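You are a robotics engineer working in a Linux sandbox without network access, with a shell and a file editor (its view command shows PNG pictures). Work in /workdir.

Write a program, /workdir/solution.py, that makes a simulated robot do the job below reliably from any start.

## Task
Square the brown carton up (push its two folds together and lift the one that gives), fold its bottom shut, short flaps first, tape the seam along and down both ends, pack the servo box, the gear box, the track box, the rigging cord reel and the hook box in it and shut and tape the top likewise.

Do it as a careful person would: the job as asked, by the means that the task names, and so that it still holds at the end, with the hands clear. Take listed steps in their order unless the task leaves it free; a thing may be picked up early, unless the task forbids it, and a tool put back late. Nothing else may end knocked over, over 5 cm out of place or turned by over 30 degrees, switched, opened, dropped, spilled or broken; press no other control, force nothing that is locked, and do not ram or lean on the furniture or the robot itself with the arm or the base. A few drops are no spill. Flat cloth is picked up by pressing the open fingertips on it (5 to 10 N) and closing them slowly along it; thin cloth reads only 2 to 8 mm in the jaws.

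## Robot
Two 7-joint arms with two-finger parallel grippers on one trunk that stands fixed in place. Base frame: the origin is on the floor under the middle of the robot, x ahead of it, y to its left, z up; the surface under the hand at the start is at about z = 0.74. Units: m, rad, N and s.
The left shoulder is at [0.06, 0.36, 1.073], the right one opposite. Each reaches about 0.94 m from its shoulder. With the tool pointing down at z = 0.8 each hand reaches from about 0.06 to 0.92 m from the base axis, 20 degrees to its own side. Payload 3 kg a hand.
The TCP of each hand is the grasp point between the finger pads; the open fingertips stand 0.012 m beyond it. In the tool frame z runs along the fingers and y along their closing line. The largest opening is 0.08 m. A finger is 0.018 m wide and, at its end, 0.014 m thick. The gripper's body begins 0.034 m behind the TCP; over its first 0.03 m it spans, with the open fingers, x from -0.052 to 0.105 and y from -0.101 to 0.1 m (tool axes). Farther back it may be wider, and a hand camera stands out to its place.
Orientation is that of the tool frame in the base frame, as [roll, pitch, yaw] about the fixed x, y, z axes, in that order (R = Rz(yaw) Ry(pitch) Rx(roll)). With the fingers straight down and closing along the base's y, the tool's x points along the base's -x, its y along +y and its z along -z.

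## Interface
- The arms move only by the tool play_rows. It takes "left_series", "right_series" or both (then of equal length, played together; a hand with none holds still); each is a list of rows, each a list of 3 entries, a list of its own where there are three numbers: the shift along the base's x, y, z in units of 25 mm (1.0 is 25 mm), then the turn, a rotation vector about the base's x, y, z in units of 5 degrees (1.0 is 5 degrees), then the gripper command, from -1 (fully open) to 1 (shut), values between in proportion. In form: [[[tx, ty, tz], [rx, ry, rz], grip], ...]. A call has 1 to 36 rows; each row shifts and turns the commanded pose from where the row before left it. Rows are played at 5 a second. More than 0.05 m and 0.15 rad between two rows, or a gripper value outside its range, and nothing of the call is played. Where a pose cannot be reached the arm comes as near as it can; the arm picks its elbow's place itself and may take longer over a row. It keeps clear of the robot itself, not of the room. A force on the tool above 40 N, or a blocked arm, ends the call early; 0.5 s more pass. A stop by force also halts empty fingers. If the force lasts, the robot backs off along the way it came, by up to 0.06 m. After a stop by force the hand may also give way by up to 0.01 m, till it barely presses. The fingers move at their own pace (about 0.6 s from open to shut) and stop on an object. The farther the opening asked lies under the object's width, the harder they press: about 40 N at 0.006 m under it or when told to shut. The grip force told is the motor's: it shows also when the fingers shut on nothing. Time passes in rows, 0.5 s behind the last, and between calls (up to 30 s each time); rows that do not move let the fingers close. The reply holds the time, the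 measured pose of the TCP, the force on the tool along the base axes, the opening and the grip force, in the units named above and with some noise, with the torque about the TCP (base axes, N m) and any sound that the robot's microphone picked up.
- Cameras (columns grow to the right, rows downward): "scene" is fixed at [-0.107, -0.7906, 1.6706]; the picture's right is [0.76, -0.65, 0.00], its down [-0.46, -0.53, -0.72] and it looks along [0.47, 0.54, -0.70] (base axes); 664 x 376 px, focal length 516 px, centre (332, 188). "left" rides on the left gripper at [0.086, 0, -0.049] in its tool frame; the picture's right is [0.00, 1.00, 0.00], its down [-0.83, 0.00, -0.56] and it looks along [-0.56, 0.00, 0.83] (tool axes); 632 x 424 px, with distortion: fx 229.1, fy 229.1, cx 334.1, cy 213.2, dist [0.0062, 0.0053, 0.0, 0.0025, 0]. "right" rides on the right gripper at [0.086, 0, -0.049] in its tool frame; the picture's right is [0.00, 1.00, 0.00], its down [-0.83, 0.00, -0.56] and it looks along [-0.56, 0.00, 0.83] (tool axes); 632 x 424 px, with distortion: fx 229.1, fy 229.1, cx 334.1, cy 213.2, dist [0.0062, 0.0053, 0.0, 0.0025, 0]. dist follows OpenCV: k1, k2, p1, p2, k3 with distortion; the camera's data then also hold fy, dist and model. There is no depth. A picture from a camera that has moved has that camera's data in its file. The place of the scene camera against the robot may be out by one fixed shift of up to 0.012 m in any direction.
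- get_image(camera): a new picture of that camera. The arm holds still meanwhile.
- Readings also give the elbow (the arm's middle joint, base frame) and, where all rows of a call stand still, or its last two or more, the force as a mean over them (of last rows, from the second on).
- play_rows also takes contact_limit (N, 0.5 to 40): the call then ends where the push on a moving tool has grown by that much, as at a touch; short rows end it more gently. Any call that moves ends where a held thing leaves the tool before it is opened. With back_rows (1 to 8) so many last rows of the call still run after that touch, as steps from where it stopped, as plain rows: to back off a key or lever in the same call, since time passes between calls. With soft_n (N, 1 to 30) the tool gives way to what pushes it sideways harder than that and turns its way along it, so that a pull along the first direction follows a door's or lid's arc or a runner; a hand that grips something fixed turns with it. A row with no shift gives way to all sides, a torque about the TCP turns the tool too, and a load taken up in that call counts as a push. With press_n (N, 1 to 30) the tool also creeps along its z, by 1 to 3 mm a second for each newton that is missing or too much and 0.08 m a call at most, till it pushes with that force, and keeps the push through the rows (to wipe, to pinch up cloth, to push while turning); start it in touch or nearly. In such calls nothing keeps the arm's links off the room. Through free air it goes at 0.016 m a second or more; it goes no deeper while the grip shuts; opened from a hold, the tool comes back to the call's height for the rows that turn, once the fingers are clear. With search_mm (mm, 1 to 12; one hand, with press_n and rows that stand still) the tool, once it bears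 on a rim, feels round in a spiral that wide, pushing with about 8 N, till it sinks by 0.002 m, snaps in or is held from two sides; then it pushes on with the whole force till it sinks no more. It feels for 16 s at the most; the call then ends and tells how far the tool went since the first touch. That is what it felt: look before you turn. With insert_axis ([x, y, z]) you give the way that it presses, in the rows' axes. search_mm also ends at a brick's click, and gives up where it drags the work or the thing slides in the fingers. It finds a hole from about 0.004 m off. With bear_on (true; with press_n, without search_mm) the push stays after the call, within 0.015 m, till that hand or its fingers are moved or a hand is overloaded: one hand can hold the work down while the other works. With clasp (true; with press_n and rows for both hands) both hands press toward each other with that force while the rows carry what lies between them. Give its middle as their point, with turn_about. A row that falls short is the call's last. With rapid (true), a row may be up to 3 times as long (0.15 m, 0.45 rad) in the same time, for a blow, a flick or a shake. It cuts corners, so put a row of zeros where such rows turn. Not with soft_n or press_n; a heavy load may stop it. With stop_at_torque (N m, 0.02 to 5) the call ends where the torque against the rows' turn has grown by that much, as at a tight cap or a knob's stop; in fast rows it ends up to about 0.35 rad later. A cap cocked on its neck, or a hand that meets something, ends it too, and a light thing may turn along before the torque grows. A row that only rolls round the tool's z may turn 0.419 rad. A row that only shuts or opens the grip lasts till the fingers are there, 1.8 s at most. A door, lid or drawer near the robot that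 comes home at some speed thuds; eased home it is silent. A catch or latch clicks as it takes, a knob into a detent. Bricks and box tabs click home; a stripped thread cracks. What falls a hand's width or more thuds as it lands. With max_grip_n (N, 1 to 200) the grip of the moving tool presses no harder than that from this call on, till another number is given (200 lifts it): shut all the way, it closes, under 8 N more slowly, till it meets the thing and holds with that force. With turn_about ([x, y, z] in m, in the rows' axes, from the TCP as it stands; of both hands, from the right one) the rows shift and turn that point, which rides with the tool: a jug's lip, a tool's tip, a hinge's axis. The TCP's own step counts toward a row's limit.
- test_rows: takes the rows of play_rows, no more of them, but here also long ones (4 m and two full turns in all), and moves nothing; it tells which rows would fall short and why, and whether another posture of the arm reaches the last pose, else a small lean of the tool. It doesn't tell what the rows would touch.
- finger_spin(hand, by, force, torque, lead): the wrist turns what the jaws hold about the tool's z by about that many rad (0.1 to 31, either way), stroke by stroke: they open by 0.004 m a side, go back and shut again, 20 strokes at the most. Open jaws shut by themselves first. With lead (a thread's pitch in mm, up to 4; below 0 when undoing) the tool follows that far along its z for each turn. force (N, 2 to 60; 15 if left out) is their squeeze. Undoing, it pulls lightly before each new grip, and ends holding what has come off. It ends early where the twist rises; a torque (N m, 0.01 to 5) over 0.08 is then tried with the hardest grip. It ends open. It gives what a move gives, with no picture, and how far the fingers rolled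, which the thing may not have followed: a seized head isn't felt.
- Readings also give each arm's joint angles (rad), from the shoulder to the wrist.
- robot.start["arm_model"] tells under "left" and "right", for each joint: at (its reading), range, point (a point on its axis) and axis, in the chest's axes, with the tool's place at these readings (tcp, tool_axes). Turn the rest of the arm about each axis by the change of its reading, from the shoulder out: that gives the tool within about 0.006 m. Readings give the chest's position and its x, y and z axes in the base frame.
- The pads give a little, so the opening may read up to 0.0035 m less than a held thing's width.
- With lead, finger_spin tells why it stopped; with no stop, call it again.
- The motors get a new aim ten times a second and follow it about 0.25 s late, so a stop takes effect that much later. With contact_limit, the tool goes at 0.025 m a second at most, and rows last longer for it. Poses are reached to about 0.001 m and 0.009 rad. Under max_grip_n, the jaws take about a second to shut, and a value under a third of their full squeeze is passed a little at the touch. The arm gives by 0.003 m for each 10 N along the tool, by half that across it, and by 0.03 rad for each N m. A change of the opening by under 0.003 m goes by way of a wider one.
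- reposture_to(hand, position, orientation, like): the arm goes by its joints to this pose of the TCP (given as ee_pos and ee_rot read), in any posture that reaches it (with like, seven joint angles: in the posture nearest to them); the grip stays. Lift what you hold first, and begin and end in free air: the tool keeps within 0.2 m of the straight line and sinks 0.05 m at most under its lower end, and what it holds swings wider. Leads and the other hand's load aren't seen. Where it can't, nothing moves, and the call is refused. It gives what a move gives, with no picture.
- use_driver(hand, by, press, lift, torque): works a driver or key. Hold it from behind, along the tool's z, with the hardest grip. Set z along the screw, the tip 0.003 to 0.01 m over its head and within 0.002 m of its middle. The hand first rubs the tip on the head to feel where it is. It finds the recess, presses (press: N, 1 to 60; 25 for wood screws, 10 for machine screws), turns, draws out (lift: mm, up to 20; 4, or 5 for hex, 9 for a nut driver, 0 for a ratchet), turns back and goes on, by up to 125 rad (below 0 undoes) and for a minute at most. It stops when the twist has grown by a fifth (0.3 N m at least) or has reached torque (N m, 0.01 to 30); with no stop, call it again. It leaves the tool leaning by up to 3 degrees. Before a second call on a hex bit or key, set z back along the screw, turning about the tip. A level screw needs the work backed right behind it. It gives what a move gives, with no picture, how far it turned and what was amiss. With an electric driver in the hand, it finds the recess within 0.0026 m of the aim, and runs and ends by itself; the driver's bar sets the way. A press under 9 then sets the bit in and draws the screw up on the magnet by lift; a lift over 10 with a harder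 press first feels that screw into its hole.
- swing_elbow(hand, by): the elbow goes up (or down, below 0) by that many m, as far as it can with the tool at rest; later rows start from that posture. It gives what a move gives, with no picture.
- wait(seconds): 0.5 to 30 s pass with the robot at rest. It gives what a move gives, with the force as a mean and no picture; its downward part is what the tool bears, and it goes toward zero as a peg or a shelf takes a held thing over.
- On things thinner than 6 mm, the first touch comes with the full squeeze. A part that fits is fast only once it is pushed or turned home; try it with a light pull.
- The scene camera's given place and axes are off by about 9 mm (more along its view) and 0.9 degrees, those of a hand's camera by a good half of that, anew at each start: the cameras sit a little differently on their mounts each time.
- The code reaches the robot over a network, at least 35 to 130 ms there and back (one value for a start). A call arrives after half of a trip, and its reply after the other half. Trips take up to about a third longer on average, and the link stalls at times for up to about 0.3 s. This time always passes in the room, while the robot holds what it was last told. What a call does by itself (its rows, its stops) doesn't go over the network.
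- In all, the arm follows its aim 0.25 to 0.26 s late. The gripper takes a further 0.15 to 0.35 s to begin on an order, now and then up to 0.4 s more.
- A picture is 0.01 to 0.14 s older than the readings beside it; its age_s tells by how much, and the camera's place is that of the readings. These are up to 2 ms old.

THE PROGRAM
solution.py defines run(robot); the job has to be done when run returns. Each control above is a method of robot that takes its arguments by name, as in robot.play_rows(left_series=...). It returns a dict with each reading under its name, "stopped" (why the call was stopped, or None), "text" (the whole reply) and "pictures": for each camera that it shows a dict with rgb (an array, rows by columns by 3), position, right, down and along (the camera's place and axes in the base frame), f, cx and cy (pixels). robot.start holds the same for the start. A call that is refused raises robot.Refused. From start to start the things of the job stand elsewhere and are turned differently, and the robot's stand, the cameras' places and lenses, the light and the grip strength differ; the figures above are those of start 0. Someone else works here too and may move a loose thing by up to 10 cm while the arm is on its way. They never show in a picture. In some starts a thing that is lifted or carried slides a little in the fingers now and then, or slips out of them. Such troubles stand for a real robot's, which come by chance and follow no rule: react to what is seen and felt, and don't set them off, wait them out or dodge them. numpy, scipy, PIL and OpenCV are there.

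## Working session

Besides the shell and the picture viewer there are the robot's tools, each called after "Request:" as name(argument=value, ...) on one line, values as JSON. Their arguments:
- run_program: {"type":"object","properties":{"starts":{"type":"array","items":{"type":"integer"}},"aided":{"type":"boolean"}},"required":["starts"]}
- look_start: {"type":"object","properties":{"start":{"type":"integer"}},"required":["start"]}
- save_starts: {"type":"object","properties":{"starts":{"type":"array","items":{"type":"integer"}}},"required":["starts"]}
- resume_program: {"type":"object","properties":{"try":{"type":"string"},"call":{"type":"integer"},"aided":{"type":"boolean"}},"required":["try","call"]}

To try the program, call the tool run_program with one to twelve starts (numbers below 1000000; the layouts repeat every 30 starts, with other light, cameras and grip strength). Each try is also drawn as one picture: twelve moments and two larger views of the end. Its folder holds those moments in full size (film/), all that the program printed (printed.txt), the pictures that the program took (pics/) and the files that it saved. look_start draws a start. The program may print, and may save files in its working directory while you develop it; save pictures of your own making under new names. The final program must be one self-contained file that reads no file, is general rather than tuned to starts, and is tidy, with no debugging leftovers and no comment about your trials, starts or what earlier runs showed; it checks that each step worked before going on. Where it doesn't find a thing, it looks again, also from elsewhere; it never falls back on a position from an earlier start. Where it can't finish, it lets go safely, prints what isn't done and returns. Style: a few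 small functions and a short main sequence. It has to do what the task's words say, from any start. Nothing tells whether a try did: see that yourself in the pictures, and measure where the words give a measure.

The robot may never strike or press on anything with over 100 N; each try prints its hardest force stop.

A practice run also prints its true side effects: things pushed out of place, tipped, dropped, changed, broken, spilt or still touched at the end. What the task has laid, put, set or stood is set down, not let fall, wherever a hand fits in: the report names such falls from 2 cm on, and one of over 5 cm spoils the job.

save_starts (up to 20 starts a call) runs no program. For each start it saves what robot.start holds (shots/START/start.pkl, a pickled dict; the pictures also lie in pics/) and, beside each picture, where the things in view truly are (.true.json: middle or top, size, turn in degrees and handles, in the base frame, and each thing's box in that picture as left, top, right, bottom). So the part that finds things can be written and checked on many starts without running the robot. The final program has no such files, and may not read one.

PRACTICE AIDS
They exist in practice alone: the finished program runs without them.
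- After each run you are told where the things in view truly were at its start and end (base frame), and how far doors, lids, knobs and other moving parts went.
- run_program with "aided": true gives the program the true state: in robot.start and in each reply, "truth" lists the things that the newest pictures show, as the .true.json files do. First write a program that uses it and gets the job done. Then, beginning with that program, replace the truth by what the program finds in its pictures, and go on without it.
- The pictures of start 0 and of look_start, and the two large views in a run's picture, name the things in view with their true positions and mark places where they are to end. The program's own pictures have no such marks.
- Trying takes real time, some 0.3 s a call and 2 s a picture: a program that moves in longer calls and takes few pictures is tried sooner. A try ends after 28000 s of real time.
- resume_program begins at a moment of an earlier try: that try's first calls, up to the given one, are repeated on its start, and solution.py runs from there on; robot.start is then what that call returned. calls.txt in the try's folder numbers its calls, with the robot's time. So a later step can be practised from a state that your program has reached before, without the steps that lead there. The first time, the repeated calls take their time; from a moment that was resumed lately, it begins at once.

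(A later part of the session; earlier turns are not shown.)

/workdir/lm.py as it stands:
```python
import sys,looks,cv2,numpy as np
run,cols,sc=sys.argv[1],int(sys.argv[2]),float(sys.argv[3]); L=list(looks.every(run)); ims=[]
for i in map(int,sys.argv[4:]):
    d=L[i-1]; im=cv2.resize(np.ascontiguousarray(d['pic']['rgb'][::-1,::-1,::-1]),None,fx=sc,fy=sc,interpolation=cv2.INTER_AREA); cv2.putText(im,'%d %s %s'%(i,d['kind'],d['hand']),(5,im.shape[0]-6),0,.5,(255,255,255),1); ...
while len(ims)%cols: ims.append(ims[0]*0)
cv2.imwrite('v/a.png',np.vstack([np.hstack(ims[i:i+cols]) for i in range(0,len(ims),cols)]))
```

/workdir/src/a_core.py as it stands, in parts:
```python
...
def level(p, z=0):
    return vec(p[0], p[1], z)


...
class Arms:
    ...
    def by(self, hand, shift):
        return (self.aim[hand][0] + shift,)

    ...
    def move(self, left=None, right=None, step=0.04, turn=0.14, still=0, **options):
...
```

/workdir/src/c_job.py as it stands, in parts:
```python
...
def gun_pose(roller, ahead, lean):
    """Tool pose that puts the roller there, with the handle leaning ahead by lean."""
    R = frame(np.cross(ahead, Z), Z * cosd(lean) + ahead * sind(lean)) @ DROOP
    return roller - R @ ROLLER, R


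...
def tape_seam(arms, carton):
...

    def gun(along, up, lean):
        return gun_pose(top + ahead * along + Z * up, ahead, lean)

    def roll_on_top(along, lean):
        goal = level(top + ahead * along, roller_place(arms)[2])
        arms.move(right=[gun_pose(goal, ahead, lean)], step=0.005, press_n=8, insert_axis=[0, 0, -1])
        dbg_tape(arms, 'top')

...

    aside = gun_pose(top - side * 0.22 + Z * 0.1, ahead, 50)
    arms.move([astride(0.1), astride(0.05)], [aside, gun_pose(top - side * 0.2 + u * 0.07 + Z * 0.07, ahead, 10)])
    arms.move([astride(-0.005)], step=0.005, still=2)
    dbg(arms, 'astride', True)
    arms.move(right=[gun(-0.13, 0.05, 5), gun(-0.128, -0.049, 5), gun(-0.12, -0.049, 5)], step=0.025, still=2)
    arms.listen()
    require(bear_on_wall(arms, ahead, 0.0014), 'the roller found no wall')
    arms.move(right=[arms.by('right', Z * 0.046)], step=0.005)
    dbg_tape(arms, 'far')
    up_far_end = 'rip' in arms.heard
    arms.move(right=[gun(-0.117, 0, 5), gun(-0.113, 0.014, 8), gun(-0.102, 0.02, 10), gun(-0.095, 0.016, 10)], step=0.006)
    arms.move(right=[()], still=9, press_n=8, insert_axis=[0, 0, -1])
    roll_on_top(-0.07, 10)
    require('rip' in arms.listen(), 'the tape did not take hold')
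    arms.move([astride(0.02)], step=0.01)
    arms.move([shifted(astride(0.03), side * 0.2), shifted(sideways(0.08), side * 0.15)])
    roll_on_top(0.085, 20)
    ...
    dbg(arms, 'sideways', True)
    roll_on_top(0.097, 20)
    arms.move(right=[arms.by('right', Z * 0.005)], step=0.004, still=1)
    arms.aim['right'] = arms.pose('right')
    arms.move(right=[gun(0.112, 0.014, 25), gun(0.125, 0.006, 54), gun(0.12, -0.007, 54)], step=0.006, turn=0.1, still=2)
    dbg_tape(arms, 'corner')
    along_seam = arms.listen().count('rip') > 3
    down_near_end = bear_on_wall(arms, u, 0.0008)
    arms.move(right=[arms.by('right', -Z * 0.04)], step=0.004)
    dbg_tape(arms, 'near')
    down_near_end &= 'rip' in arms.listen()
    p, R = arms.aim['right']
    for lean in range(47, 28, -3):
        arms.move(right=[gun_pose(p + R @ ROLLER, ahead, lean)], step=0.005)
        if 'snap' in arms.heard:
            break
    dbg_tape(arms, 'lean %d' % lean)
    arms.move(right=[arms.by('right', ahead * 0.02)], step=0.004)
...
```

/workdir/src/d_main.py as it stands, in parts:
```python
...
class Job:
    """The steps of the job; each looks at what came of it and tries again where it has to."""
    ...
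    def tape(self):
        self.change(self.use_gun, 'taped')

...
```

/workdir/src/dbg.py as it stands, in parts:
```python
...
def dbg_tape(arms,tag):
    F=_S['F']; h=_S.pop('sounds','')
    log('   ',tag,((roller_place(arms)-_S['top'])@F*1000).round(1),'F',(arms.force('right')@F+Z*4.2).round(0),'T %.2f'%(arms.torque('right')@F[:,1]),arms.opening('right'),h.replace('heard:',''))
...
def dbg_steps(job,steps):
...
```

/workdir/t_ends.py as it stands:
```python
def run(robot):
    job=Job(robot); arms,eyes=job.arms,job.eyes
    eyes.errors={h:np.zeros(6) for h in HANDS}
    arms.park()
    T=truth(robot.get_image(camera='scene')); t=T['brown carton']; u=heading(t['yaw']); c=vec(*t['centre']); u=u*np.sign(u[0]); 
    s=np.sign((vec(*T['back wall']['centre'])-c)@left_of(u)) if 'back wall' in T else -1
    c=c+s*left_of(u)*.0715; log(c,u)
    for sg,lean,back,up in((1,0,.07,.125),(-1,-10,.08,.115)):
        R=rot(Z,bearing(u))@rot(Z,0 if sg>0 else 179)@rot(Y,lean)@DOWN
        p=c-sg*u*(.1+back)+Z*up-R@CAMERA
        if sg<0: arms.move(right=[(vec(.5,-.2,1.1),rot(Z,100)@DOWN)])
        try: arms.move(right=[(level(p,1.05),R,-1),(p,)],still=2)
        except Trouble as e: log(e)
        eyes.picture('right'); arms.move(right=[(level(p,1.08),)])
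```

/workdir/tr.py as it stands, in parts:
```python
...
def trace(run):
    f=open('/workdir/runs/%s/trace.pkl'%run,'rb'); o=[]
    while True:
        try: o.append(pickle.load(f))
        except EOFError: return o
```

View /workdir/v/a.png

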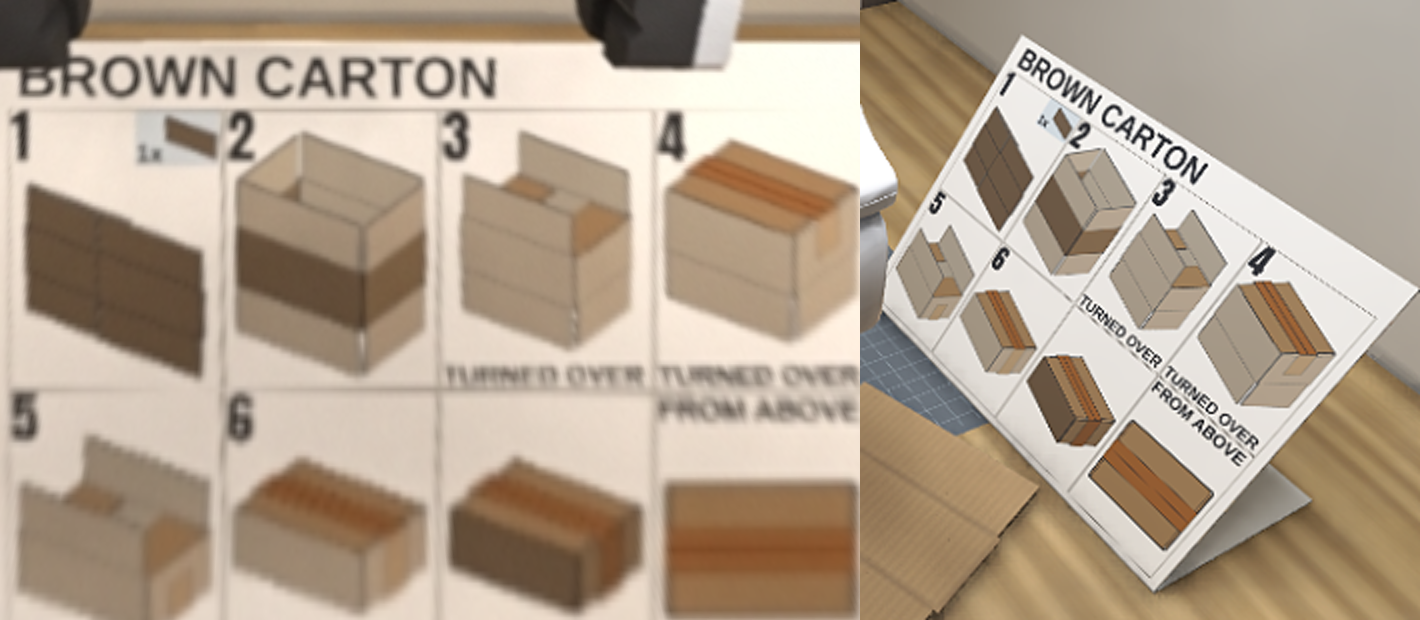

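```bash
cd /workdir && grep -E "^CAL|leaflet|LOOK4[6-9]|LOOK5" runs/047_start9/log.txt | cut -c1-100; awk '$2>795 && $2<815' runs/047_start9/calls.txt; python3 - <<'E'
s=open('src/c_job.py').read()
s=s.replace("""    arms.move(right=[arms.by('right', -Z * 0.04)], step=0.004)
""","""    for _ in range(10):
        arms.move(right=[arms.by('right', -Z * 0.004)], step=0.004); dbg_tape(arms,'dn')
""")
s=s.replace("""    arms.move(right=[arms.by('right', Z * 0.046)], step=0.005)
""","""    for _ in range(9):
        arms.move(right=[arms.by('right', Z * 0.0051)], step=0.006); dbg_tape(arms,'up')
""")
s=s.replace("    def gun(along, up, lean):\n        return gun_pose(top + ahead * along + Z * up,","    def gun(along, up, lean):\n        return gun_pose(top + side * 0.012 + ahead * along + Z * up,").replace("goal = level(top + ahead * along,","goal = level(top + side * 0.012 + ahead * along,")
open('/tmp/c_job.py','w').write(s)
s=open('t_ends.py').read().replace('def run(robot):','def ends(robot):').replace("job=Job(robot); arms,eyes=job.arms,job.eyes","arms,eyes=job.arms,job.eyes").replace("def ends(robot)","def ends(robot,job)")
open('/tmp/t.py','w').write(s+'''
def run(robot):
    job=Job(robot); dbg_steps(job,[]); job.tape(); ends(robot,job)
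''')
E
```

```text
CAL [ 3.1 -1.1 -9.1  0.   9.3  8.4] 885 1110
CAL [ 5.8  1.6 -0.3 -2.8  4.3  0.9] 729 982
LOOK9 t=52 r leaflet 0.653 -0.274 -0 err -0.9 1.1 -0.3 | white 1.83 
LOOK10 t=56 r leaflet 0.653 -0.273 -0 err -0.6 1.7 -0.3 | white 1.81 
LOOK46 t=800 r roof 0.484 -0.215 25 err -0.2 0.5 0.0 | roof 1.86, half 0.84 bT=45 fT=44 lT=86 rT=86
LOOK47 t=810 r tape gun 0.451 -0.534 7 err -0.7 0.2 0.5 | red 1.93 
LOOK48 t=814 r tape gun 0.447 -0.534 7 err -5.4 0.7 0.7 | red 1.55 
LOOK49 t=834 l roof 0.483 -0.214 25 err -0.1 1.4 0.0 | roof 1.83 bT=45 fT=44 lT=86 rT=86
LOOK50 t=926 r taped 0.485 -0.214 25 err -1.2 0.7 0.4 | taped 1.81 0.97, roof 1.30 
321 797.2 s play_rows
322 799.6 s play_rows
323 799.7 s get_image
324 808.4 s play_rows
325 810.5 s play_rows
326 810.6 s get_image
327 814.3 s play_rows
328 814.4 s get_image
```

```bash
cd /workdir && (cd src; cat a_core.py dbg.py b[0-9]_*.py /tmp/c_job.py d_main.py /tmp/t.py; echo "RESUME=dict(cal=[(3.1,-1.1,-9.1,0,9.3,8.4),(5.8,1.6,-.3,-2.8,4.3,.9)],foot=(.653,-.273),carton=(.484,-.215,UPRIGHT,25,'roof'),step=0)") > solution.py
```

```text
(no output)
```

Request:
resume_program(try="047_start9", call=323, aided=true)

```text
start 9: the program ran to its end; ended at 957 s after 78 calls; force stops 0; side effects: none; picture: runs/050_start9/film.png
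truly, at the start (base frame, m): brown carton middle [0.436, -0.179, 0.742], turned -100.0 degrees; servo box middle [0.455, 0.095, 0.759], turned -86.0 degrees; brown carton inside top [0.397, -0.172, 0.813], turned -100.0 degrees; gear box middle [0.455, -0.005, 0.758], turned -95.0 degrees; track box middle [0.365, 0.087, 0.76], turned -93.0 degrees; rigging cord reel middle [0.365, -0.015, 0.76], turned 90.0 degrees; hook box middle [0.542, 0.03, 0.761], turned -84.0 degrees; leaflet middle [0.75, -0.275, 0.873], turned -90.0 degrees; goods board middle [0.45, 0.045, 0.743], turned -90.0 degrees; yellow duster middle [0.585, 0.259, 0.756]; brown carton back top flap middle [0.492, -0.331, 0.751], turned to 0.0 degrees (shut 90.0, open 0.0); brown carton right top flap middle [0.482, -0.36, 0.744], turned to -0.0 degrees (shut 90.0, open 0.0); blue bench towel middle [0.445, 0.29, 0.756]; brown carton front top flap middle [0.516, -0.193, 0.742], turned to 0.0 degrees (shut 90.0, open 0.0); brown carton left top flap middle [0.517, -0.163, 0.748], turned to 0.0 degrees (shut 90.0, open 0.0); brown carton back wall middle [0.411, -0.317, 0.751], turned to 178.0 degrees (shut 90.0, open 0.0)
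truly, at the end (base frame, m): brown carton middle [0.453, -0.15, 0.787], turned 25.0 degrees; servo box middle [0.495, -0.242, 0.756], turned -65.0 degrees; track box middle [0.529, -0.193, 0.761], turned -65.0 degrees; brown carton right top flap middle [0.544, -0.187, 0.829], turned to 90.0 degrees (shut 90.0, open 0.0); brown carton front top flap middle [0.468, -0.183, 0.833], turned to 90.3 degrees (shut 90.0, open 0.0); brown carton back top flap middle [0.499, -0.248, 0.833], turned to 90.0 degrees (shut 90.0, open 0.0); brown carton right wall middle [0.576, -0.172, 0.787], turned to 89.9 degrees (shut 90.0, open 0.0); brown carton left top flap middle [0.424, -0.243, 0.829], turned to 90.0 degrees (shut 90.0, open 0.0); brown carton back wall middle [0.515, -0.28, 0.787], turned to 90.1 degrees (shut 90.0, open 0.0); leaflet middle [0.75, -0.275, 0.873], turned -90.0 degrees; brown carton right bottom flap middle [0.544, -0.187, 0.745], turned to 89.7 degrees (shut 90.0, open 0.0); brown carton left wall middle [0.392, -0.259, 0.787], turned to 89.9 degrees (shut 90.0, open 0.0); brown carton back bottom flap middle [0.499, -0.248, 0.742], turned to 90.0 degrees (shut 90.0, open 0.0); yellow duster middle [0.585, 0.259, 0.756]; blue bench towel middle [0.445, 0.29, 0.756]; goods board middle [0.45, 0.045, 0.743], turned -90.0 degrees
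truly, parts that move: brown carton back top flap turns from 90 (shut) to 0 (open) degrees: 0 at the start, -0.4 to 90.3 on the way, 90 at the end; brown carton right top flap turns from 90 (shut) to 0 (open) degrees: -0 at the start, -0 to 134 on the way, 90 at the end; brown carton front top flap turns from 90 (shut) to 0 (open) degrees: 0 at the start, -0.3 to 90.3 on the way, 90.3 at the end; brown carton left top flap turns from 90 (shut) to 0 (open) degrees: 0 at the start, -1.4 to 133.8 on the way, 90 at the end; brown carton back wall turns from 90 (shut) to 0 (open) degrees: 178 at the start, 90.1 to 178 on the way, 90.1 at the end; brown carton back bottom flap turns from 90 (shut) to 0 (open) degrees: 90 at the start, 89.8 to 90 on the way, 90 at the end; brown carton front bottom flap turns from 90 (shut) to 0 (open) degrees: 90.3 at the start, 90 to 90.3 on the way, 90 at the end; brown carton left bottom flap turns from 90 (shut) to 0 (open) degrees: 90 at the start, 89.7 to 90 on the way, 89.7 at the end
```

```bash
cd /workdir && grep -E "^    |LOOK" runs/050_start9/log.txt | cut -c1-110; n=$(ls runs/050_start9/look*.pkl | wc -l); python3 lm.py '050*' 2 1.3 $((n-1)) $n
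```

```text
LOOK1 t=798 r roof 0.483 -0.215 25 err -0.6 0.7 0.2 | roof 1.90 bT=45 fT=44 lT=86 rT=86
LOOK2 t=807 r tape gun 0.452 -0.533 7 err -0.3 0.0 0.5 | red 1.94 
LOOK3 t=811 r tape gun 0.447 -0.534 6 err -4.8 -0.9 0.2 | red 1.78 
LOOK4 t=831 l roof 0.483 -0.214 25 err 0.0 1.0 0.0 | roof 1.88 bT=45 fT=44 lT=86 rT=86
    bear 0.9 [-117.2   13.6  -48.8] F [-1. -0.  0.] T -0.05 0.0219 
    bear 4.8 [-115.9   13.5  -48.7] F [-5.  1.  1.] T -0.81 0.0219 
    up [-115.5   13.7  -43.8] F [-4. -0. -1.] T -0.71 0.0219 
    up [-115.3   12.6  -38.6] F [-5. -0.  0.] T -0.80 0.0219  rip
    up [-115.6   12.6  -33.8] F [-4.  0. -0.] T -0.71 0.0219 
    up [-115.4   13.6  -28.5] F [-4.  1.  0.] T -0.72 0.0219 
    up [-115.3   13.3  -23.2] F [-5.  0.  0.] T -0.68 0.0219 
    up [-115.3   13.   -18.6] F [-4. -0.  0.] T -0.65 0.0219  rip
    up [-115.4   12.9  -13.5] F [-4.  0. -0.] T -0.65 0.0219 
    up [-115.2   13.    -7.5] F [-5.  1. -0.] T -0.72 0.0219 
    up [-114.7   12.7   -2.8] F [-4. -0.  2.] T -0.64 0.0219 
    far [-114.7   12.7   -2.8] F [-4. -0.  2.] T -0.64 0.0219 
    top [-71.5  12.2  11.2] F [-1.  1.  7.] T -0.06 0.0219  rip
    top [85.5 10.4 11.4] F [-0. -1.  7.] T -0.23 0.0219  rip, rip, rip, rip, rip rip
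    top [95.8 11.9 11.4] F [-2. -1.  8.] T -0.30 0.0219 
    corner [120.8   9.9  -7.7] F [ 0. -0.  0.] T 0.32 0.0219 
    bear -0.1 [115.8  11.4  -6.7] F [-0.  1.  0.] T 0.31 0.0219 
    bear 2.5 [114.7  11.8  -8.9] F [4. 0. 2.] T 0.67 0.0219 
    bear 4.1 [114.   11.4  -9.7] F [3. 1. 0.] T 0.89 0.0219  rip
    dn [113.6  10.7 -13.7] F [ 3. -1.  0.] T 0.82 0.0219 
    dn [113.7  11.3 -17.4] F [4. 0. 1.] T 0.79 0.0219 
    dn [113.6  10.9 -21.4] F [4. 0. 0.] T 0.84 0.0219  rip
    dn [113.4  11.3 -25.5] F [ 4. -0.  0.] T 0.85 0.0219 
    dn [113.4  11.3 -30. ] F [4. 0. 1.] T 0.84 0.0219 
    dn [113.3  11.5 -33. ] F [ 4. -0.  1.] T 0.74 0.0219 
    dn [113.3  11.7 -37. ] F [ 3.  1. -1.] T 0.69 0.0216 
    dn [113.4  11.  -41.6] F [ 3. -0.  1.] T 0.79 0.0216  rip
    dn [112.9  10.9 -45.5] F [4. 1. 0.] T 0.76 0.0216 
    dn [113.2  11.3 -50.1] F [5. 1. 1.] T 0.81 0.0216  snap, rip
    near [113.2  11.3 -50.1] F [5. 1. 1.] T 0.81 0.0216 
    lean 41 [113.6  11.3 -48.7] F [4. 0. 1.] T 0.81 0.0216  snap
    away [   0.7 -222.   100.2] F [ 0. -0. -0.] T 0.26 0.0222 
LOOK5 t=935 r taped 0.482 -0.215 25 err -1.2 0.0 0.2 | taped 1.82 0.97, roof 1.29 
```

View /workdir/v/a.png

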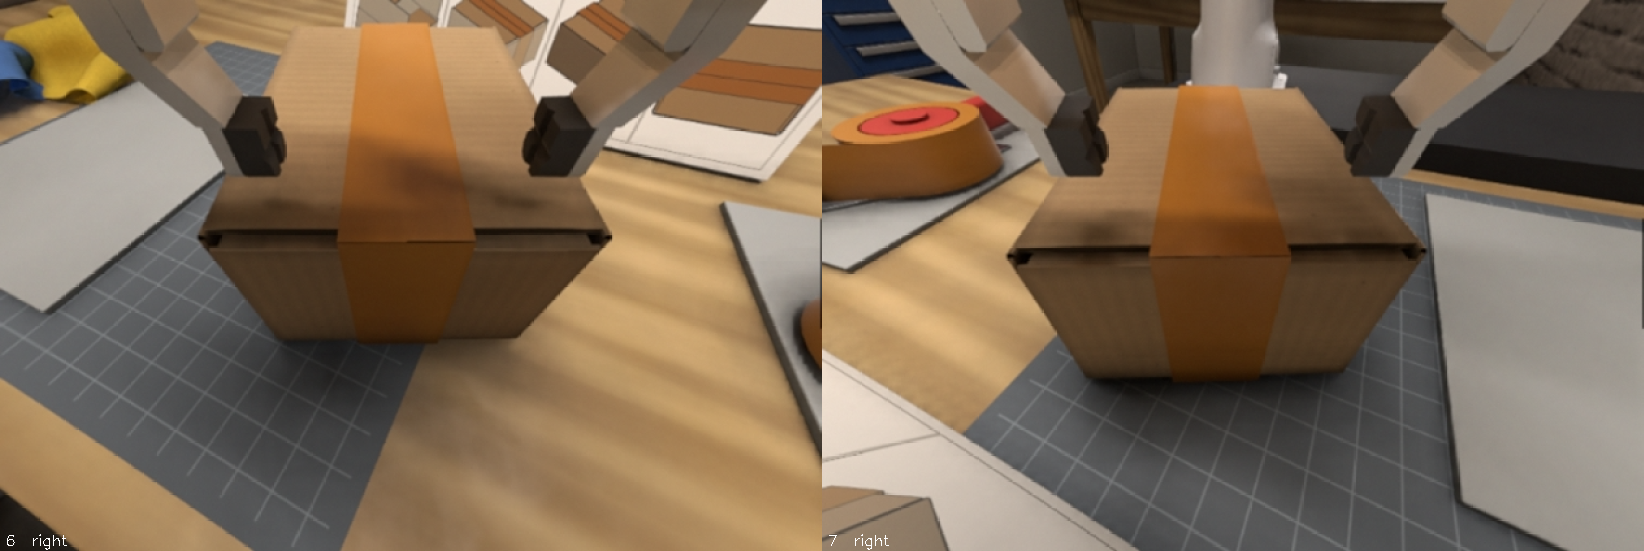

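```bash
cd /workdir && (cd src; cat a_core.py dbg.py b[0-9]_*.py c_job.py d_main.py ../t_ends.py) > solution.py; cat > ts.py <<'E'
import sys; from tr import *
for run in sys.argv[1:]:
    o=[]
    for r in trace(run):
        h=[l[7:] for l in r['text'].splitlines() if l.startswith('heard')]
        if h and 'thud' not in h[0]: o.append('%.0f:%s'%(r['time'],h[0].replace('rip','r').replace(', ','').replace('snap','S')))
    print(run,' '.join(o))
E
python3 ts.py 047_start{0,9,22,24} 046_start{0,9,14,20,26} 050_start9
```

```text
047_start0 353:rr 358:r 360:r 373:rrrrr 374:r 389:S 463:r 468:Sr 470:r 483:rrrrr 484:r 499:S 577:rr 583:r 584:r 598:rrrrr 599:r 614:S
047_start9 350:r 353:rr 358:r 360:r 373:rrrrr 374:r 391:r 394:r 398:S 850:r 853:r 858:r 860:r 873:rrrrr 874:r 891:r 894:rrSr 899:S
047_start22 349:rr 355:r 356:r 370:rrrrr 371:r 388:r 392:r 396:S 879:r 883:Srr 888:r 890:r 904:rrrrr 906:r 922:r 924:rSr 928:S
047_start24 351:r 357:r 359:r 372:rrrrr 373:r 390:S
046_start0 261:rr 267:r 269:r 282:rrrrr 283:r 298:r 303:rr 307:S
046_start9 259:rr 265:r 267:r 280:rrrrr 281:r 297:r 300:rr 304:S
046_start14 272:rr 278:r 280:r 293:rrrrr 294:r 309:r 314:rr 318:S
046_start20 266:rr 272:r 274:r 287:rrrrr 290:r 303:r 307:rr 311:S
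046_start26 270:rr 276:r 277:r 290:rrrrr 291:r 307:r 312:r 316:S 674:r 678:r 683:r 685:r 698:rrrrr 700:r 716:r 721:rSr 725:S
050_start9 849:r 852:r 861:r 875:rrrrr 876:r 891:r 894:r 899:r 901:Sr 905:S
```

Request:
resume_program(try="047_start24", call=173, aided=true)

```text
start 24: the program ran to its end; ended at 479 s after 9 calls; force stops 0; side effects: none; picture: runs/051_start24/film.png
truly, at the start (base frame, m): brown carton middle [0.506, -0.093, 0.742], turned -104.0 degrees; servo box middle [0.452, 0.184, 0.759], turned -87.0 degrees; brown carton inside top [0.468, -0.083, 0.813], turned -104.0 degrees; gear box middle [0.451, 0.084, 0.758], turned -96.0 degrees; track box middle [0.362, 0.178, 0.76], turned -94.0 degrees; rigging cord reel middle [0.361, 0.076, 0.76], turned 89.0 degrees; hook box middle [0.539, 0.118, 0.761], turned -85.0 degrees; yellow duster middle [0.585, 0.359, 0.756]; brown carton back wall middle [0.472, -0.229, 0.751], turned to 178.0 degrees (shut 90.0, open 0.0); brown carton back top flap middle [0.551, -0.249, 0.751], turned to 0.0 degrees (shut 90.0, open 0.0); brown carton right wall middle [0.464, -0.258, 0.744], turned to 2.0 degrees (shut 90.0, open 0.0); blue bench towel middle [0.445, 0.39, 0.756]; brown carton back bottom flap middle [0.393, -0.209, 0.751], turned to 0.0 degrees (shut 90.0, open 0.0); brown carton right top flap middle [0.539, -0.277, 0.744], turned to -0.0 degrees (shut 90.0, open 0.0); brown carton right bottom flap middle [0.389, -0.239, 0.744], turned to -0.0 degrees (shut 90.0, open 0.0); leaflet middle [0.75, -0.175, 0.873], turned -90.0 degrees
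truly, at the end (base frame, m): brown carton middle [0.456, -0.04, 0.856], turned -157.0 degrees; servo box middle [0.452, 0.184, 0.759], turned -87.0 degrees; brown carton inside top [0.484, -0.106, 0.896], turned -157.0 degrees; gear box middle [0.451, 0.084, 0.758], turned -96.0 degrees; track box middle [0.362, 0.178, 0.76], turned -94.0 degrees; rigging cord reel middle [0.361, 0.076, 0.76], turned 89.0 degrees; hook box middle [0.539, 0.118, 0.761], turned -85.0 degrees; brown carton left bottom flap middle [0.545, -0.08, 0.898], turned to 89.9 degrees (shut 90.0, open 0.0); brown carton front bottom flap middle [0.47, -0.073, 0.902], turned to 90.3 degrees (shut 90.0, open 0.0); brown carton back bottom flap middle [0.498, -0.14, 0.902], turned to 90.2 degrees (shut 90.0, open 0.0); brown carton left wall middle [0.578, -0.066, 0.856], turned to 89.7 degrees (shut 90.0, open 0.0); brown carton right bottom flap middle [0.423, -0.132, 0.898], turned to 89.9 degrees (shut 90.0, open 0.0); brown carton back wall middle [0.512, -0.172, 0.856], turned to 90.3 degrees (shut 90.0, open 0.0); brown carton right wall middle [0.39, -0.146, 0.856], turned to 89.7 degrees (shut 90.0, open 0.0); brown carton left top flap middle [0.578, -0.066, 0.779], turned to 0.0 degrees (shut 90.0, open 0.0); brown carton front top flap middle [0.456, -0.04, 0.775], turned to 0.3 degrees (shut 90.0, open 0.0)
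truly, parts that move: brown carton back wall turns from 90 (shut) to 0 (open) degrees: 178 at the start, 45 to 178 on the way, 90.3 at the end; brown carton back top flap turns from 90 (shut) to 0 (open) degrees: 0 at the start, -0.3 to 1 on the way, 1 at the end; brown carton right wall turns from 90 (shut) to 0 (open) degrees: 2 at the start, 2 to 135 on the way, 89.7 at the end; brown carton back bottom flap turns from 90 (shut) to 0 (open) degrees: 0 at the start, -0.1 to 90.3 on the way, 90.2 at the end; brown carton right top flap turns from 90 (shut) to 0 (open) degrees: -0 at the start, -0 to 0.1 on the way, 0.1 at the end; brown carton right bottom flap turns from 90 (shut) to 0 (open) degrees: -0 at the start, -0 to 134 on the way, 89.9 at the end; brown carton left bottom flap turns from 90 (shut) to 0 (open) degrees: 0 at the start, 0 to 134.6 on the way, 89.9 at the end; brown carton left wall turns from 90 (shut) to 0 (open) degrees: 2 at the start, 2 to 135 on the way, 89.7 at the end
```

```bash
cd /workdir; cat runs/051_start24/log.txt | cut -c1-200; python3 lm.py '051*' 2 1.2 1 2
```

```text
[ 0.4839 -0.1058  0.856 ] [ 0.9205  0.3907 -0.    ]
```

View /workdir/v/a.png

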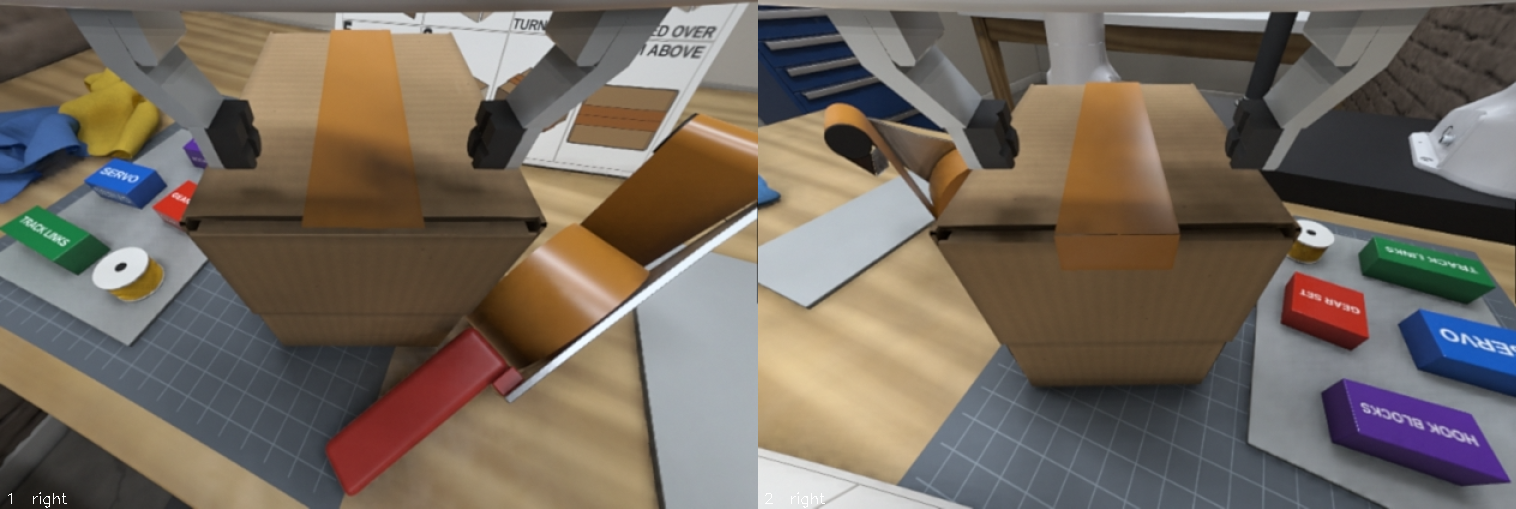

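```bash
cd /workdir && cat mk.sh && wc -l src/*.py && cat src/a_core.py && cat src/dbg.py
```

```text
#!/bin/bash
# mk.sh [resume dict]
cd /workdir/src; (cat a_core.py dbg.py b[0-9]_*.py c_job.py d_main.py; echo "RESUME=${1:-None}") > /workdir/solution.py
  213 src/a_core.py
   97 src/b1_cam.py
  144 src/b2_find.py
   68 src/b3_eyes.py
  379 src/c_job.py
  122 src/d_main.py
   59 src/dbg.py
 1082 total
"""Erects a carton, tapes its bottom, packs five goods in it and tapes its top."""
from collections import namedtuple
from contextlib import suppress
from itertools import combinations

import cv2
import numpy as np
from scipy.optimize import least_squares
from scipy.spatial.transform import Rotation

X, Y, Z = np.eye(3)
HANDS = ('left', 'right')
SHOULDER = {'left': (0.06, 0.36, 0), 'right': (0.06, -0.36, 0)}
PARKING = {'left': (0.57, 0.2, 1.12), 'right': (0.57, -0.45, 1.12)}
TIP = 0.012                                    # fingertips beyond the TCP
CAMERA = np.array([0.086, 0, -0.049])          # in the tool frame
DROOP = Rotation.from_euler('y', -20.5, degrees=True).as_matrix()   # the tool in the axes of the tape gun it holds
ROLLER = np.array([-0.1915, -0.032, -0.001]) @ DROOP                # the gun's roller in the tool frame
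TABLE = 0.74
BOARD = TABLE + 0.006
HALF_LENGTH, HALF_WIDTH, HALF_HEIGHT = 0.1, 0.07, 0.0475
UPRIGHT = TABLE + HALF_HEIGHT                  # height of the carton's middle on its bottom
UPTURNED = TABLE + 0.116                       # and on its open top flaps

COLOURS = {'red': (3, 14, 0.4), 'yellow': (43, 9, 0.65), 'green': (140, 25, 0.27), 'blue': (216, 13, 0.5),
           'purple': (268, 22, 0.3)}           # hue, its tolerance, least saturation

Thing = namedtuple('Thing', 'middle along')    # along is the level direction of its length
Carton = namedtuple('Carton', 'middle along state')
Good = namedtuple('Good', 'name colour size slot')

GOODS = (Good('servo box', 'blue', (0.062, 0.044, 0.026), (0, -0.031)),
         Good('gear box', 'red', (0.056, 0.05, 0.024), (0, 0.033)),
         Good('track box', 'green', (0.084, 0.036, 0.028), (0.05, 0)),
         Good('rigging cord reel', 'yellow', (0.044, 0.044, 0.028), (-0.048, 0.037)),
         Good('hook box', 'purple', (0.07, 0.034, 0.03), (-0.05, -0.026)))


class Trouble(Exception):
    """A step did not go as it should."""


def require(condition, complaint):
    if not condition:
        raise Trouble(complaint)


# ---------------------------------------------------------------- geometry

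def vec(*values):
    return np.array(values, float)


def unit(v):
    return v / np.linalg.norm(v)


def level(p, z=0):
    return vec(p[0], p[1], z)


def apart(p, q):
    return np.linalg.norm(level(p) - level(q))


def sind(degrees):
    return np.sin(np.radians(degrees))


def cosd(degrees):
    return np.cos(np.radians(degrees))


def rot(axis, degrees):
    return Rotation.from_rotvec(unit(axis) * np.radians(degrees)).as_matrix()


def heading(degrees):
    return vec(cosd(degrees), sind(degrees), 0)


def bearing(v):
    return np.degrees(np.arctan2(v[1], v[0]))


def left_of(v):
    return np.cross(Z, v)


def frame(z, x):
    """Tool orientation with the fingers along z and the camera on the side of x."""
    z = unit(z)
    x = unit(x - z * (x @ z))
    return np.column_stack([x, np.cross(z, x), z])


DOWN = frame(-Z, -X)


def jaws(opening):
    return max(-1.0, 1 - opening / 0.04)


def shifted(pose, by):
    return (pose[0] + by, *pose[1:])


# ---------------------------------------------------------------- motion

class Arms:
    """Moves the hands through waypoints (position, orientation, grip); None keeps a value."""

    def __init__(self, robot):
        self.robot, self.now, self.heard = robot, robot.start, ''
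        self.grip = {h: jaws(self.opening(h)) for h in HANDS}
        self.aim = {h: self.pose(h) for h in HANDS}

    def pose(self, hand):
        return vec(*self.now[hand + '_ee_pos']), Rotation.from_euler('xyz', self.now[hand + '_ee_rot']).as_matrix()

    def force(self, hand):
        return vec(*self.now.get(hand + '_mean force', self.now[hand + '_force']))

    def torque(self, hand):
        return vec(*self.now[hand + '_wrist_torque'])

    def opening(self, hand):
        return self.now[hand + '_opening']

    def clamping(self):
        """The force with which the hands press toward each other."""
        return (self.force('left') - self.force('right')) @ unit(self.pose('left')[0] - self.pose('right')[0]) / 2

    def by(self, hand, shift):
        return (self.aim[hand][0] + shift,)

    def rows(self, ways, step, turn):
        series = {h: [] for h in ways}
        for i in range(max(map(len, ways.values()))):
            legs = {}
            for hand, way in ways.items():
                old = (*self.aim[hand], self.grip[hand])
                given = (*(way[i] if i < len(way) else ()), None, None, None)
                p, R, self.grip[hand] = (o if g is None else g for o, g in zip(old, given))
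                legs[hand] = p - old[0], Rotation.from_matrix(R @ old[1].T).as_rotvec()
                self.aim[hand] = p, R
            count = int(max(max(np.linalg.norm(s) / step, np.linalg.norm(t) / turn) for s, t in legs.values())) + 1
            for hand, (s, t) in legs.items():
                row = [(s / count / 0.025).tolist(), (np.degrees(t) / count / 5).tolist(), float(self.grip[hand])]
                series[hand] += [row] * count
        return series

    def move(self, left=None, right=None, step=0.04, turn=0.14, still=0, **options):
        ways = {h: way + [()] * still for h, way in zip(HANDS, (left, right)) if way}
        series = self.rows(ways, step, turn)
        for i in range(0, len(series[next(iter(ways))]), 36):
            self.now = self.robot.play_rows(**{h + '_series': s[i:i + 36] for h, s in series.items()}, **options)
            self.heard += ''.join(line for line in self.now['text'].splitlines() if line.startswith('heard'))
            dbg_move(self)
            if self.now['stopped']:
                break
        short = [h for h in ways if np.linalg.norm(self.pose(h)[0] - self.aim[h][0]) > 0.02]
        if short or self.now['stopped'] or 'press_n' in options:
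            self.aim.update({h: self.pose(h) for h in ways})
        require(not self.now['stopped'], self.now['stopped'])
        require(not short or 'press_n' in options, 'a hand fell short')

    def one(self, hand, way, **options):
        self.move(**{hand: way}, **options)

    def pairs(self, way, **options):
        left, right = zip(*way)
        self.move(list(left), list(right), **options)

    def squeeze(self, hand, grip, force=200):
        self.one(hand, [(None, None, grip)], still=4, max_grip_n=force)

    def spread(self, distance):
        away = unit(level(self.aim['left'][0] - self.aim['right'][0])) * distance
        self.move([self.by('left', away)], [self.by('right', -away)], step=0.01)

    def listen(self):
        """The sounds since the last time."""
        heard, self.heard = self.heard, ''
        return heard

    def wait(self, seconds):
        self.now = self.robot.wait(seconds=seconds)

    def park(self, *hands):
        """Straight up, then out to the hand's own side."""
        ways = {h: [(level(self.aim[h][0], max(self.aim[h][0][2], 1.06)),), (vec(*PARKING[h]), DOWN)]
                for h in hands or HANDS}
        self.move(**ways)
        for hand in ways:
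            self.set_elbow(hand, 0.1)

    def retreat(self):
        """After a mishap: frees what is clamped between the hands and parks them."""
        self.wait(0.5)
        self.aim = {h: self.pose(h) for h in HANDS}
        if self.clamping() > 3:
            self.spread(0.025)
        self.park()

    def set_elbow(self, hand, swivel):
        """Gives the parked arm a known posture; a greater swivel keeps the elbow up as the hand reaches across."""
        if abs(self.now[hand + '_joint angles'][0] - swivel) > 0.15:
            self.now = self.robot.reposture_to(hand=hand, position=list(PARKING[hand]), orientation=[np.pi, 0, np.pi],
                                               like=[swivel, -0.05, 0.3 - swivel, 2.05, 0, 1.15, 0.3])
            self.aim[hand] = self.pose(hand)
            dbg_move(self, True)

import pickle
np.set_printoptions(precision=4, suppress=True, linewidth=160)
_log=open('log.txt','w'); _trace=open('trace.pkl','wb'); _S=dict(seen={},heard=0)
def log(*a): print(*a,file=_log,flush=True)
def truth(r): return {t['name'].replace('brown carton ',''): t for t in r.get('truth', [])}
def flaps(T): return ' '.join('%s=%.0f'%(n[0]+n.split()[1][0].upper(),t['now']) for n,t in sorted(T.items()) if 'now' in t and abs(t['now'])>3 and abs(t['now']-90)>1.5)
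def dbg_things(arms,T):
    for n,t in T.items():
        if 'now' in t or 'centre' not in t: continue
        c=vec(*t['centre']); near=min(np.linalg.norm(arms.pose(h)[0]-c) for h in HANDS)<(.24 if n=='brown carton' else .09)
        old=_S['seen'].get(n); _S['seen'][n]=c,near
        if old and np.linalg.norm(c-old[0])>.008 and not near and not old[1]: log('  MOVED t=%.0f'%arms.now['time'],n,old[0],c)
def dbg_move(arms,joints=False):
    _S['sounds']=(_S.get('sounds','')+''.join(l for l in arms.now['text'].splitlines() if l.startswith('heard')))[-80:]
    pickle.dump({k:v for k,v in arms.now.items() if k not in('pictures',)},_trace); _trace.flush()
    dbg_things(arms,truth(arms.now))
    if arms.now['left_elbow'][1]>.4: log('  ELBOW t=%.0f'%arms.now['time'],arms.now['left_elbow'])
    if joints: log('  posture t=%.0f'%arms.now['time'],*(np.round(arms.now[h+'_joint angles'][:3],2) for h in HANDS))
    extra=[l[:200] for l in arms.now['text'].split('\n') if not l.startswith(('time','left_','right_','chest','left joints','right joints','stops so','heard: rip'))]
    if extra or arms.now['stopped']: log('  TXT t=%.0f'%arms.now['time'],extra)
def dbg(arms,tag,show=False):
    T=truth(arms.now); c=T.get('brown carton',{})
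    log('[%s] t=%.0f'%(tag,arms.now['time']),c.get('centre',''),c.get('yaw',''),c.get('tilt',''),flaps(T) if show else T.get('right wall',{}).get('now',''),'L',arms.force('left').round(0),'R',arms.force('right').round(0))
def dbg_frame(top,ahead,side): _S['top'],_S['F']=top,np.column_stack([ahead,side,Z])
def dbg_tape(arms,tag):
    F=_S['F']; h=_S.pop('sounds','')
    log('   ',tag,((roller_place(arms)-_S['top'])@F*1000).round(1),'F',(arms.force('right')@F+Z*4.2).round(0),'T %.2f'%(arms.torque('right')@F[:,1]),arms.opening('right'),h.replace('heard:',''))
def true_pose(T,kind,c0,u0):
    if kind in CARTON:
        t=T['brown carton']; u=heading(t['yaw']); c=vec(*t['centre'])
        if kind=='tube' and 'back wall' in T: c=vec(*T['back wall']['centre'])*.7+c*.3
        if kind not in('flat','tube'):
            if 'inside' in T: c=vec(*T['inside']['top'])
            else: c=min((c+s*np.cross(Z,u)*.0715 for s in(1,-1)),key=lambda q:np.linalg.norm((q-c0)[:2]))
    else:
        t=T[{'tape gun':'red tape gun'}.get(kind,kind)]; u=heading(t['yaw']); c=vec(*t['centre'])
        if 'reel' in kind: u=u0
        if kind=='leaflet': u=np.cross(u*np.sign(u[1]),Z); c=c-u*.0965
    return c,u*np.sign(u@u0)
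dbg_log=log
_S['scores']=[]; _S['n']=0
def dbg_score(*a): _S['scores'].append(' '.join(x if isinstance(x,str) else '%.2f'%x for x in a if x is not False))
def dbg_picture(eyes,hand,reply):
    _S['T']=truth(reply); dbg_things(eyes.arms,_S['T']); _S['n']+=1; _S['scores'].clear(); _S['hand']=hand
    pickle.dump(dict(kind='',hand=hand,T=_S['T'],error=eyes.errors.get(hand),time=eyes.arms.now['time'],tool=eyes.arms.pose(hand),pic={k:(cv2.imencode('.png',v)[1] if k=='rgb' else v) for k,v in reply['pictures'][hand].items()}),open('look%02d.pkl'%_S['n'],'wb'))
def dbg_found(eyes,name,found):
    e=''; kind=getattr(found,'state',name)
    if found:
        try: c,u=true_pose(_S['T'],kind,*found[:2]); e='err %.1f %.1f %.1f'%((found.middle-c)@u*1000,(found.middle-c)@left_of(u)*1000,bearing(rot(Z,-bearing(u))@found.along))
        except KeyError: pass
    log('LOOK%d t=%.0f'%(_S['n'],eyes.arms.now['time']),_S['hand'][0],kind,found and '%.3f %.3f %.0f'%(*found.middle[:2],bearing(found.along)),e,'|',', '.join(_S['scores']),flaps(_S['T']) if kind in('tube','half','roof','taped') else '')
def dbg_steps(job,steps):
    if not RESUME: return steps
    job.eyes.errors={h:vec(*e)/1000 for h,e in zip(HANDS,RESUME['cal'])}; foot=vec(*RESUME['foot'],TABLE)
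    job.spot=vec(np.clip(0.485,foot[0]-0.255,foot[0]-0.17),foot[1]+0.045,TABLE); job.gun=Thing(foot+vec(-0.19,-0.29,0.035),X); job.board=Thing(level(foot+vec(-0.21,0.315,0),BOARD),Y)
    x,y,z,a,state=RESUME['carton']; job.arms.park(); job.carton=job.eyes.carton('right',Carton(vec(x,y,z),heading(a),state))
    return steps[RESUME['step']:]
```

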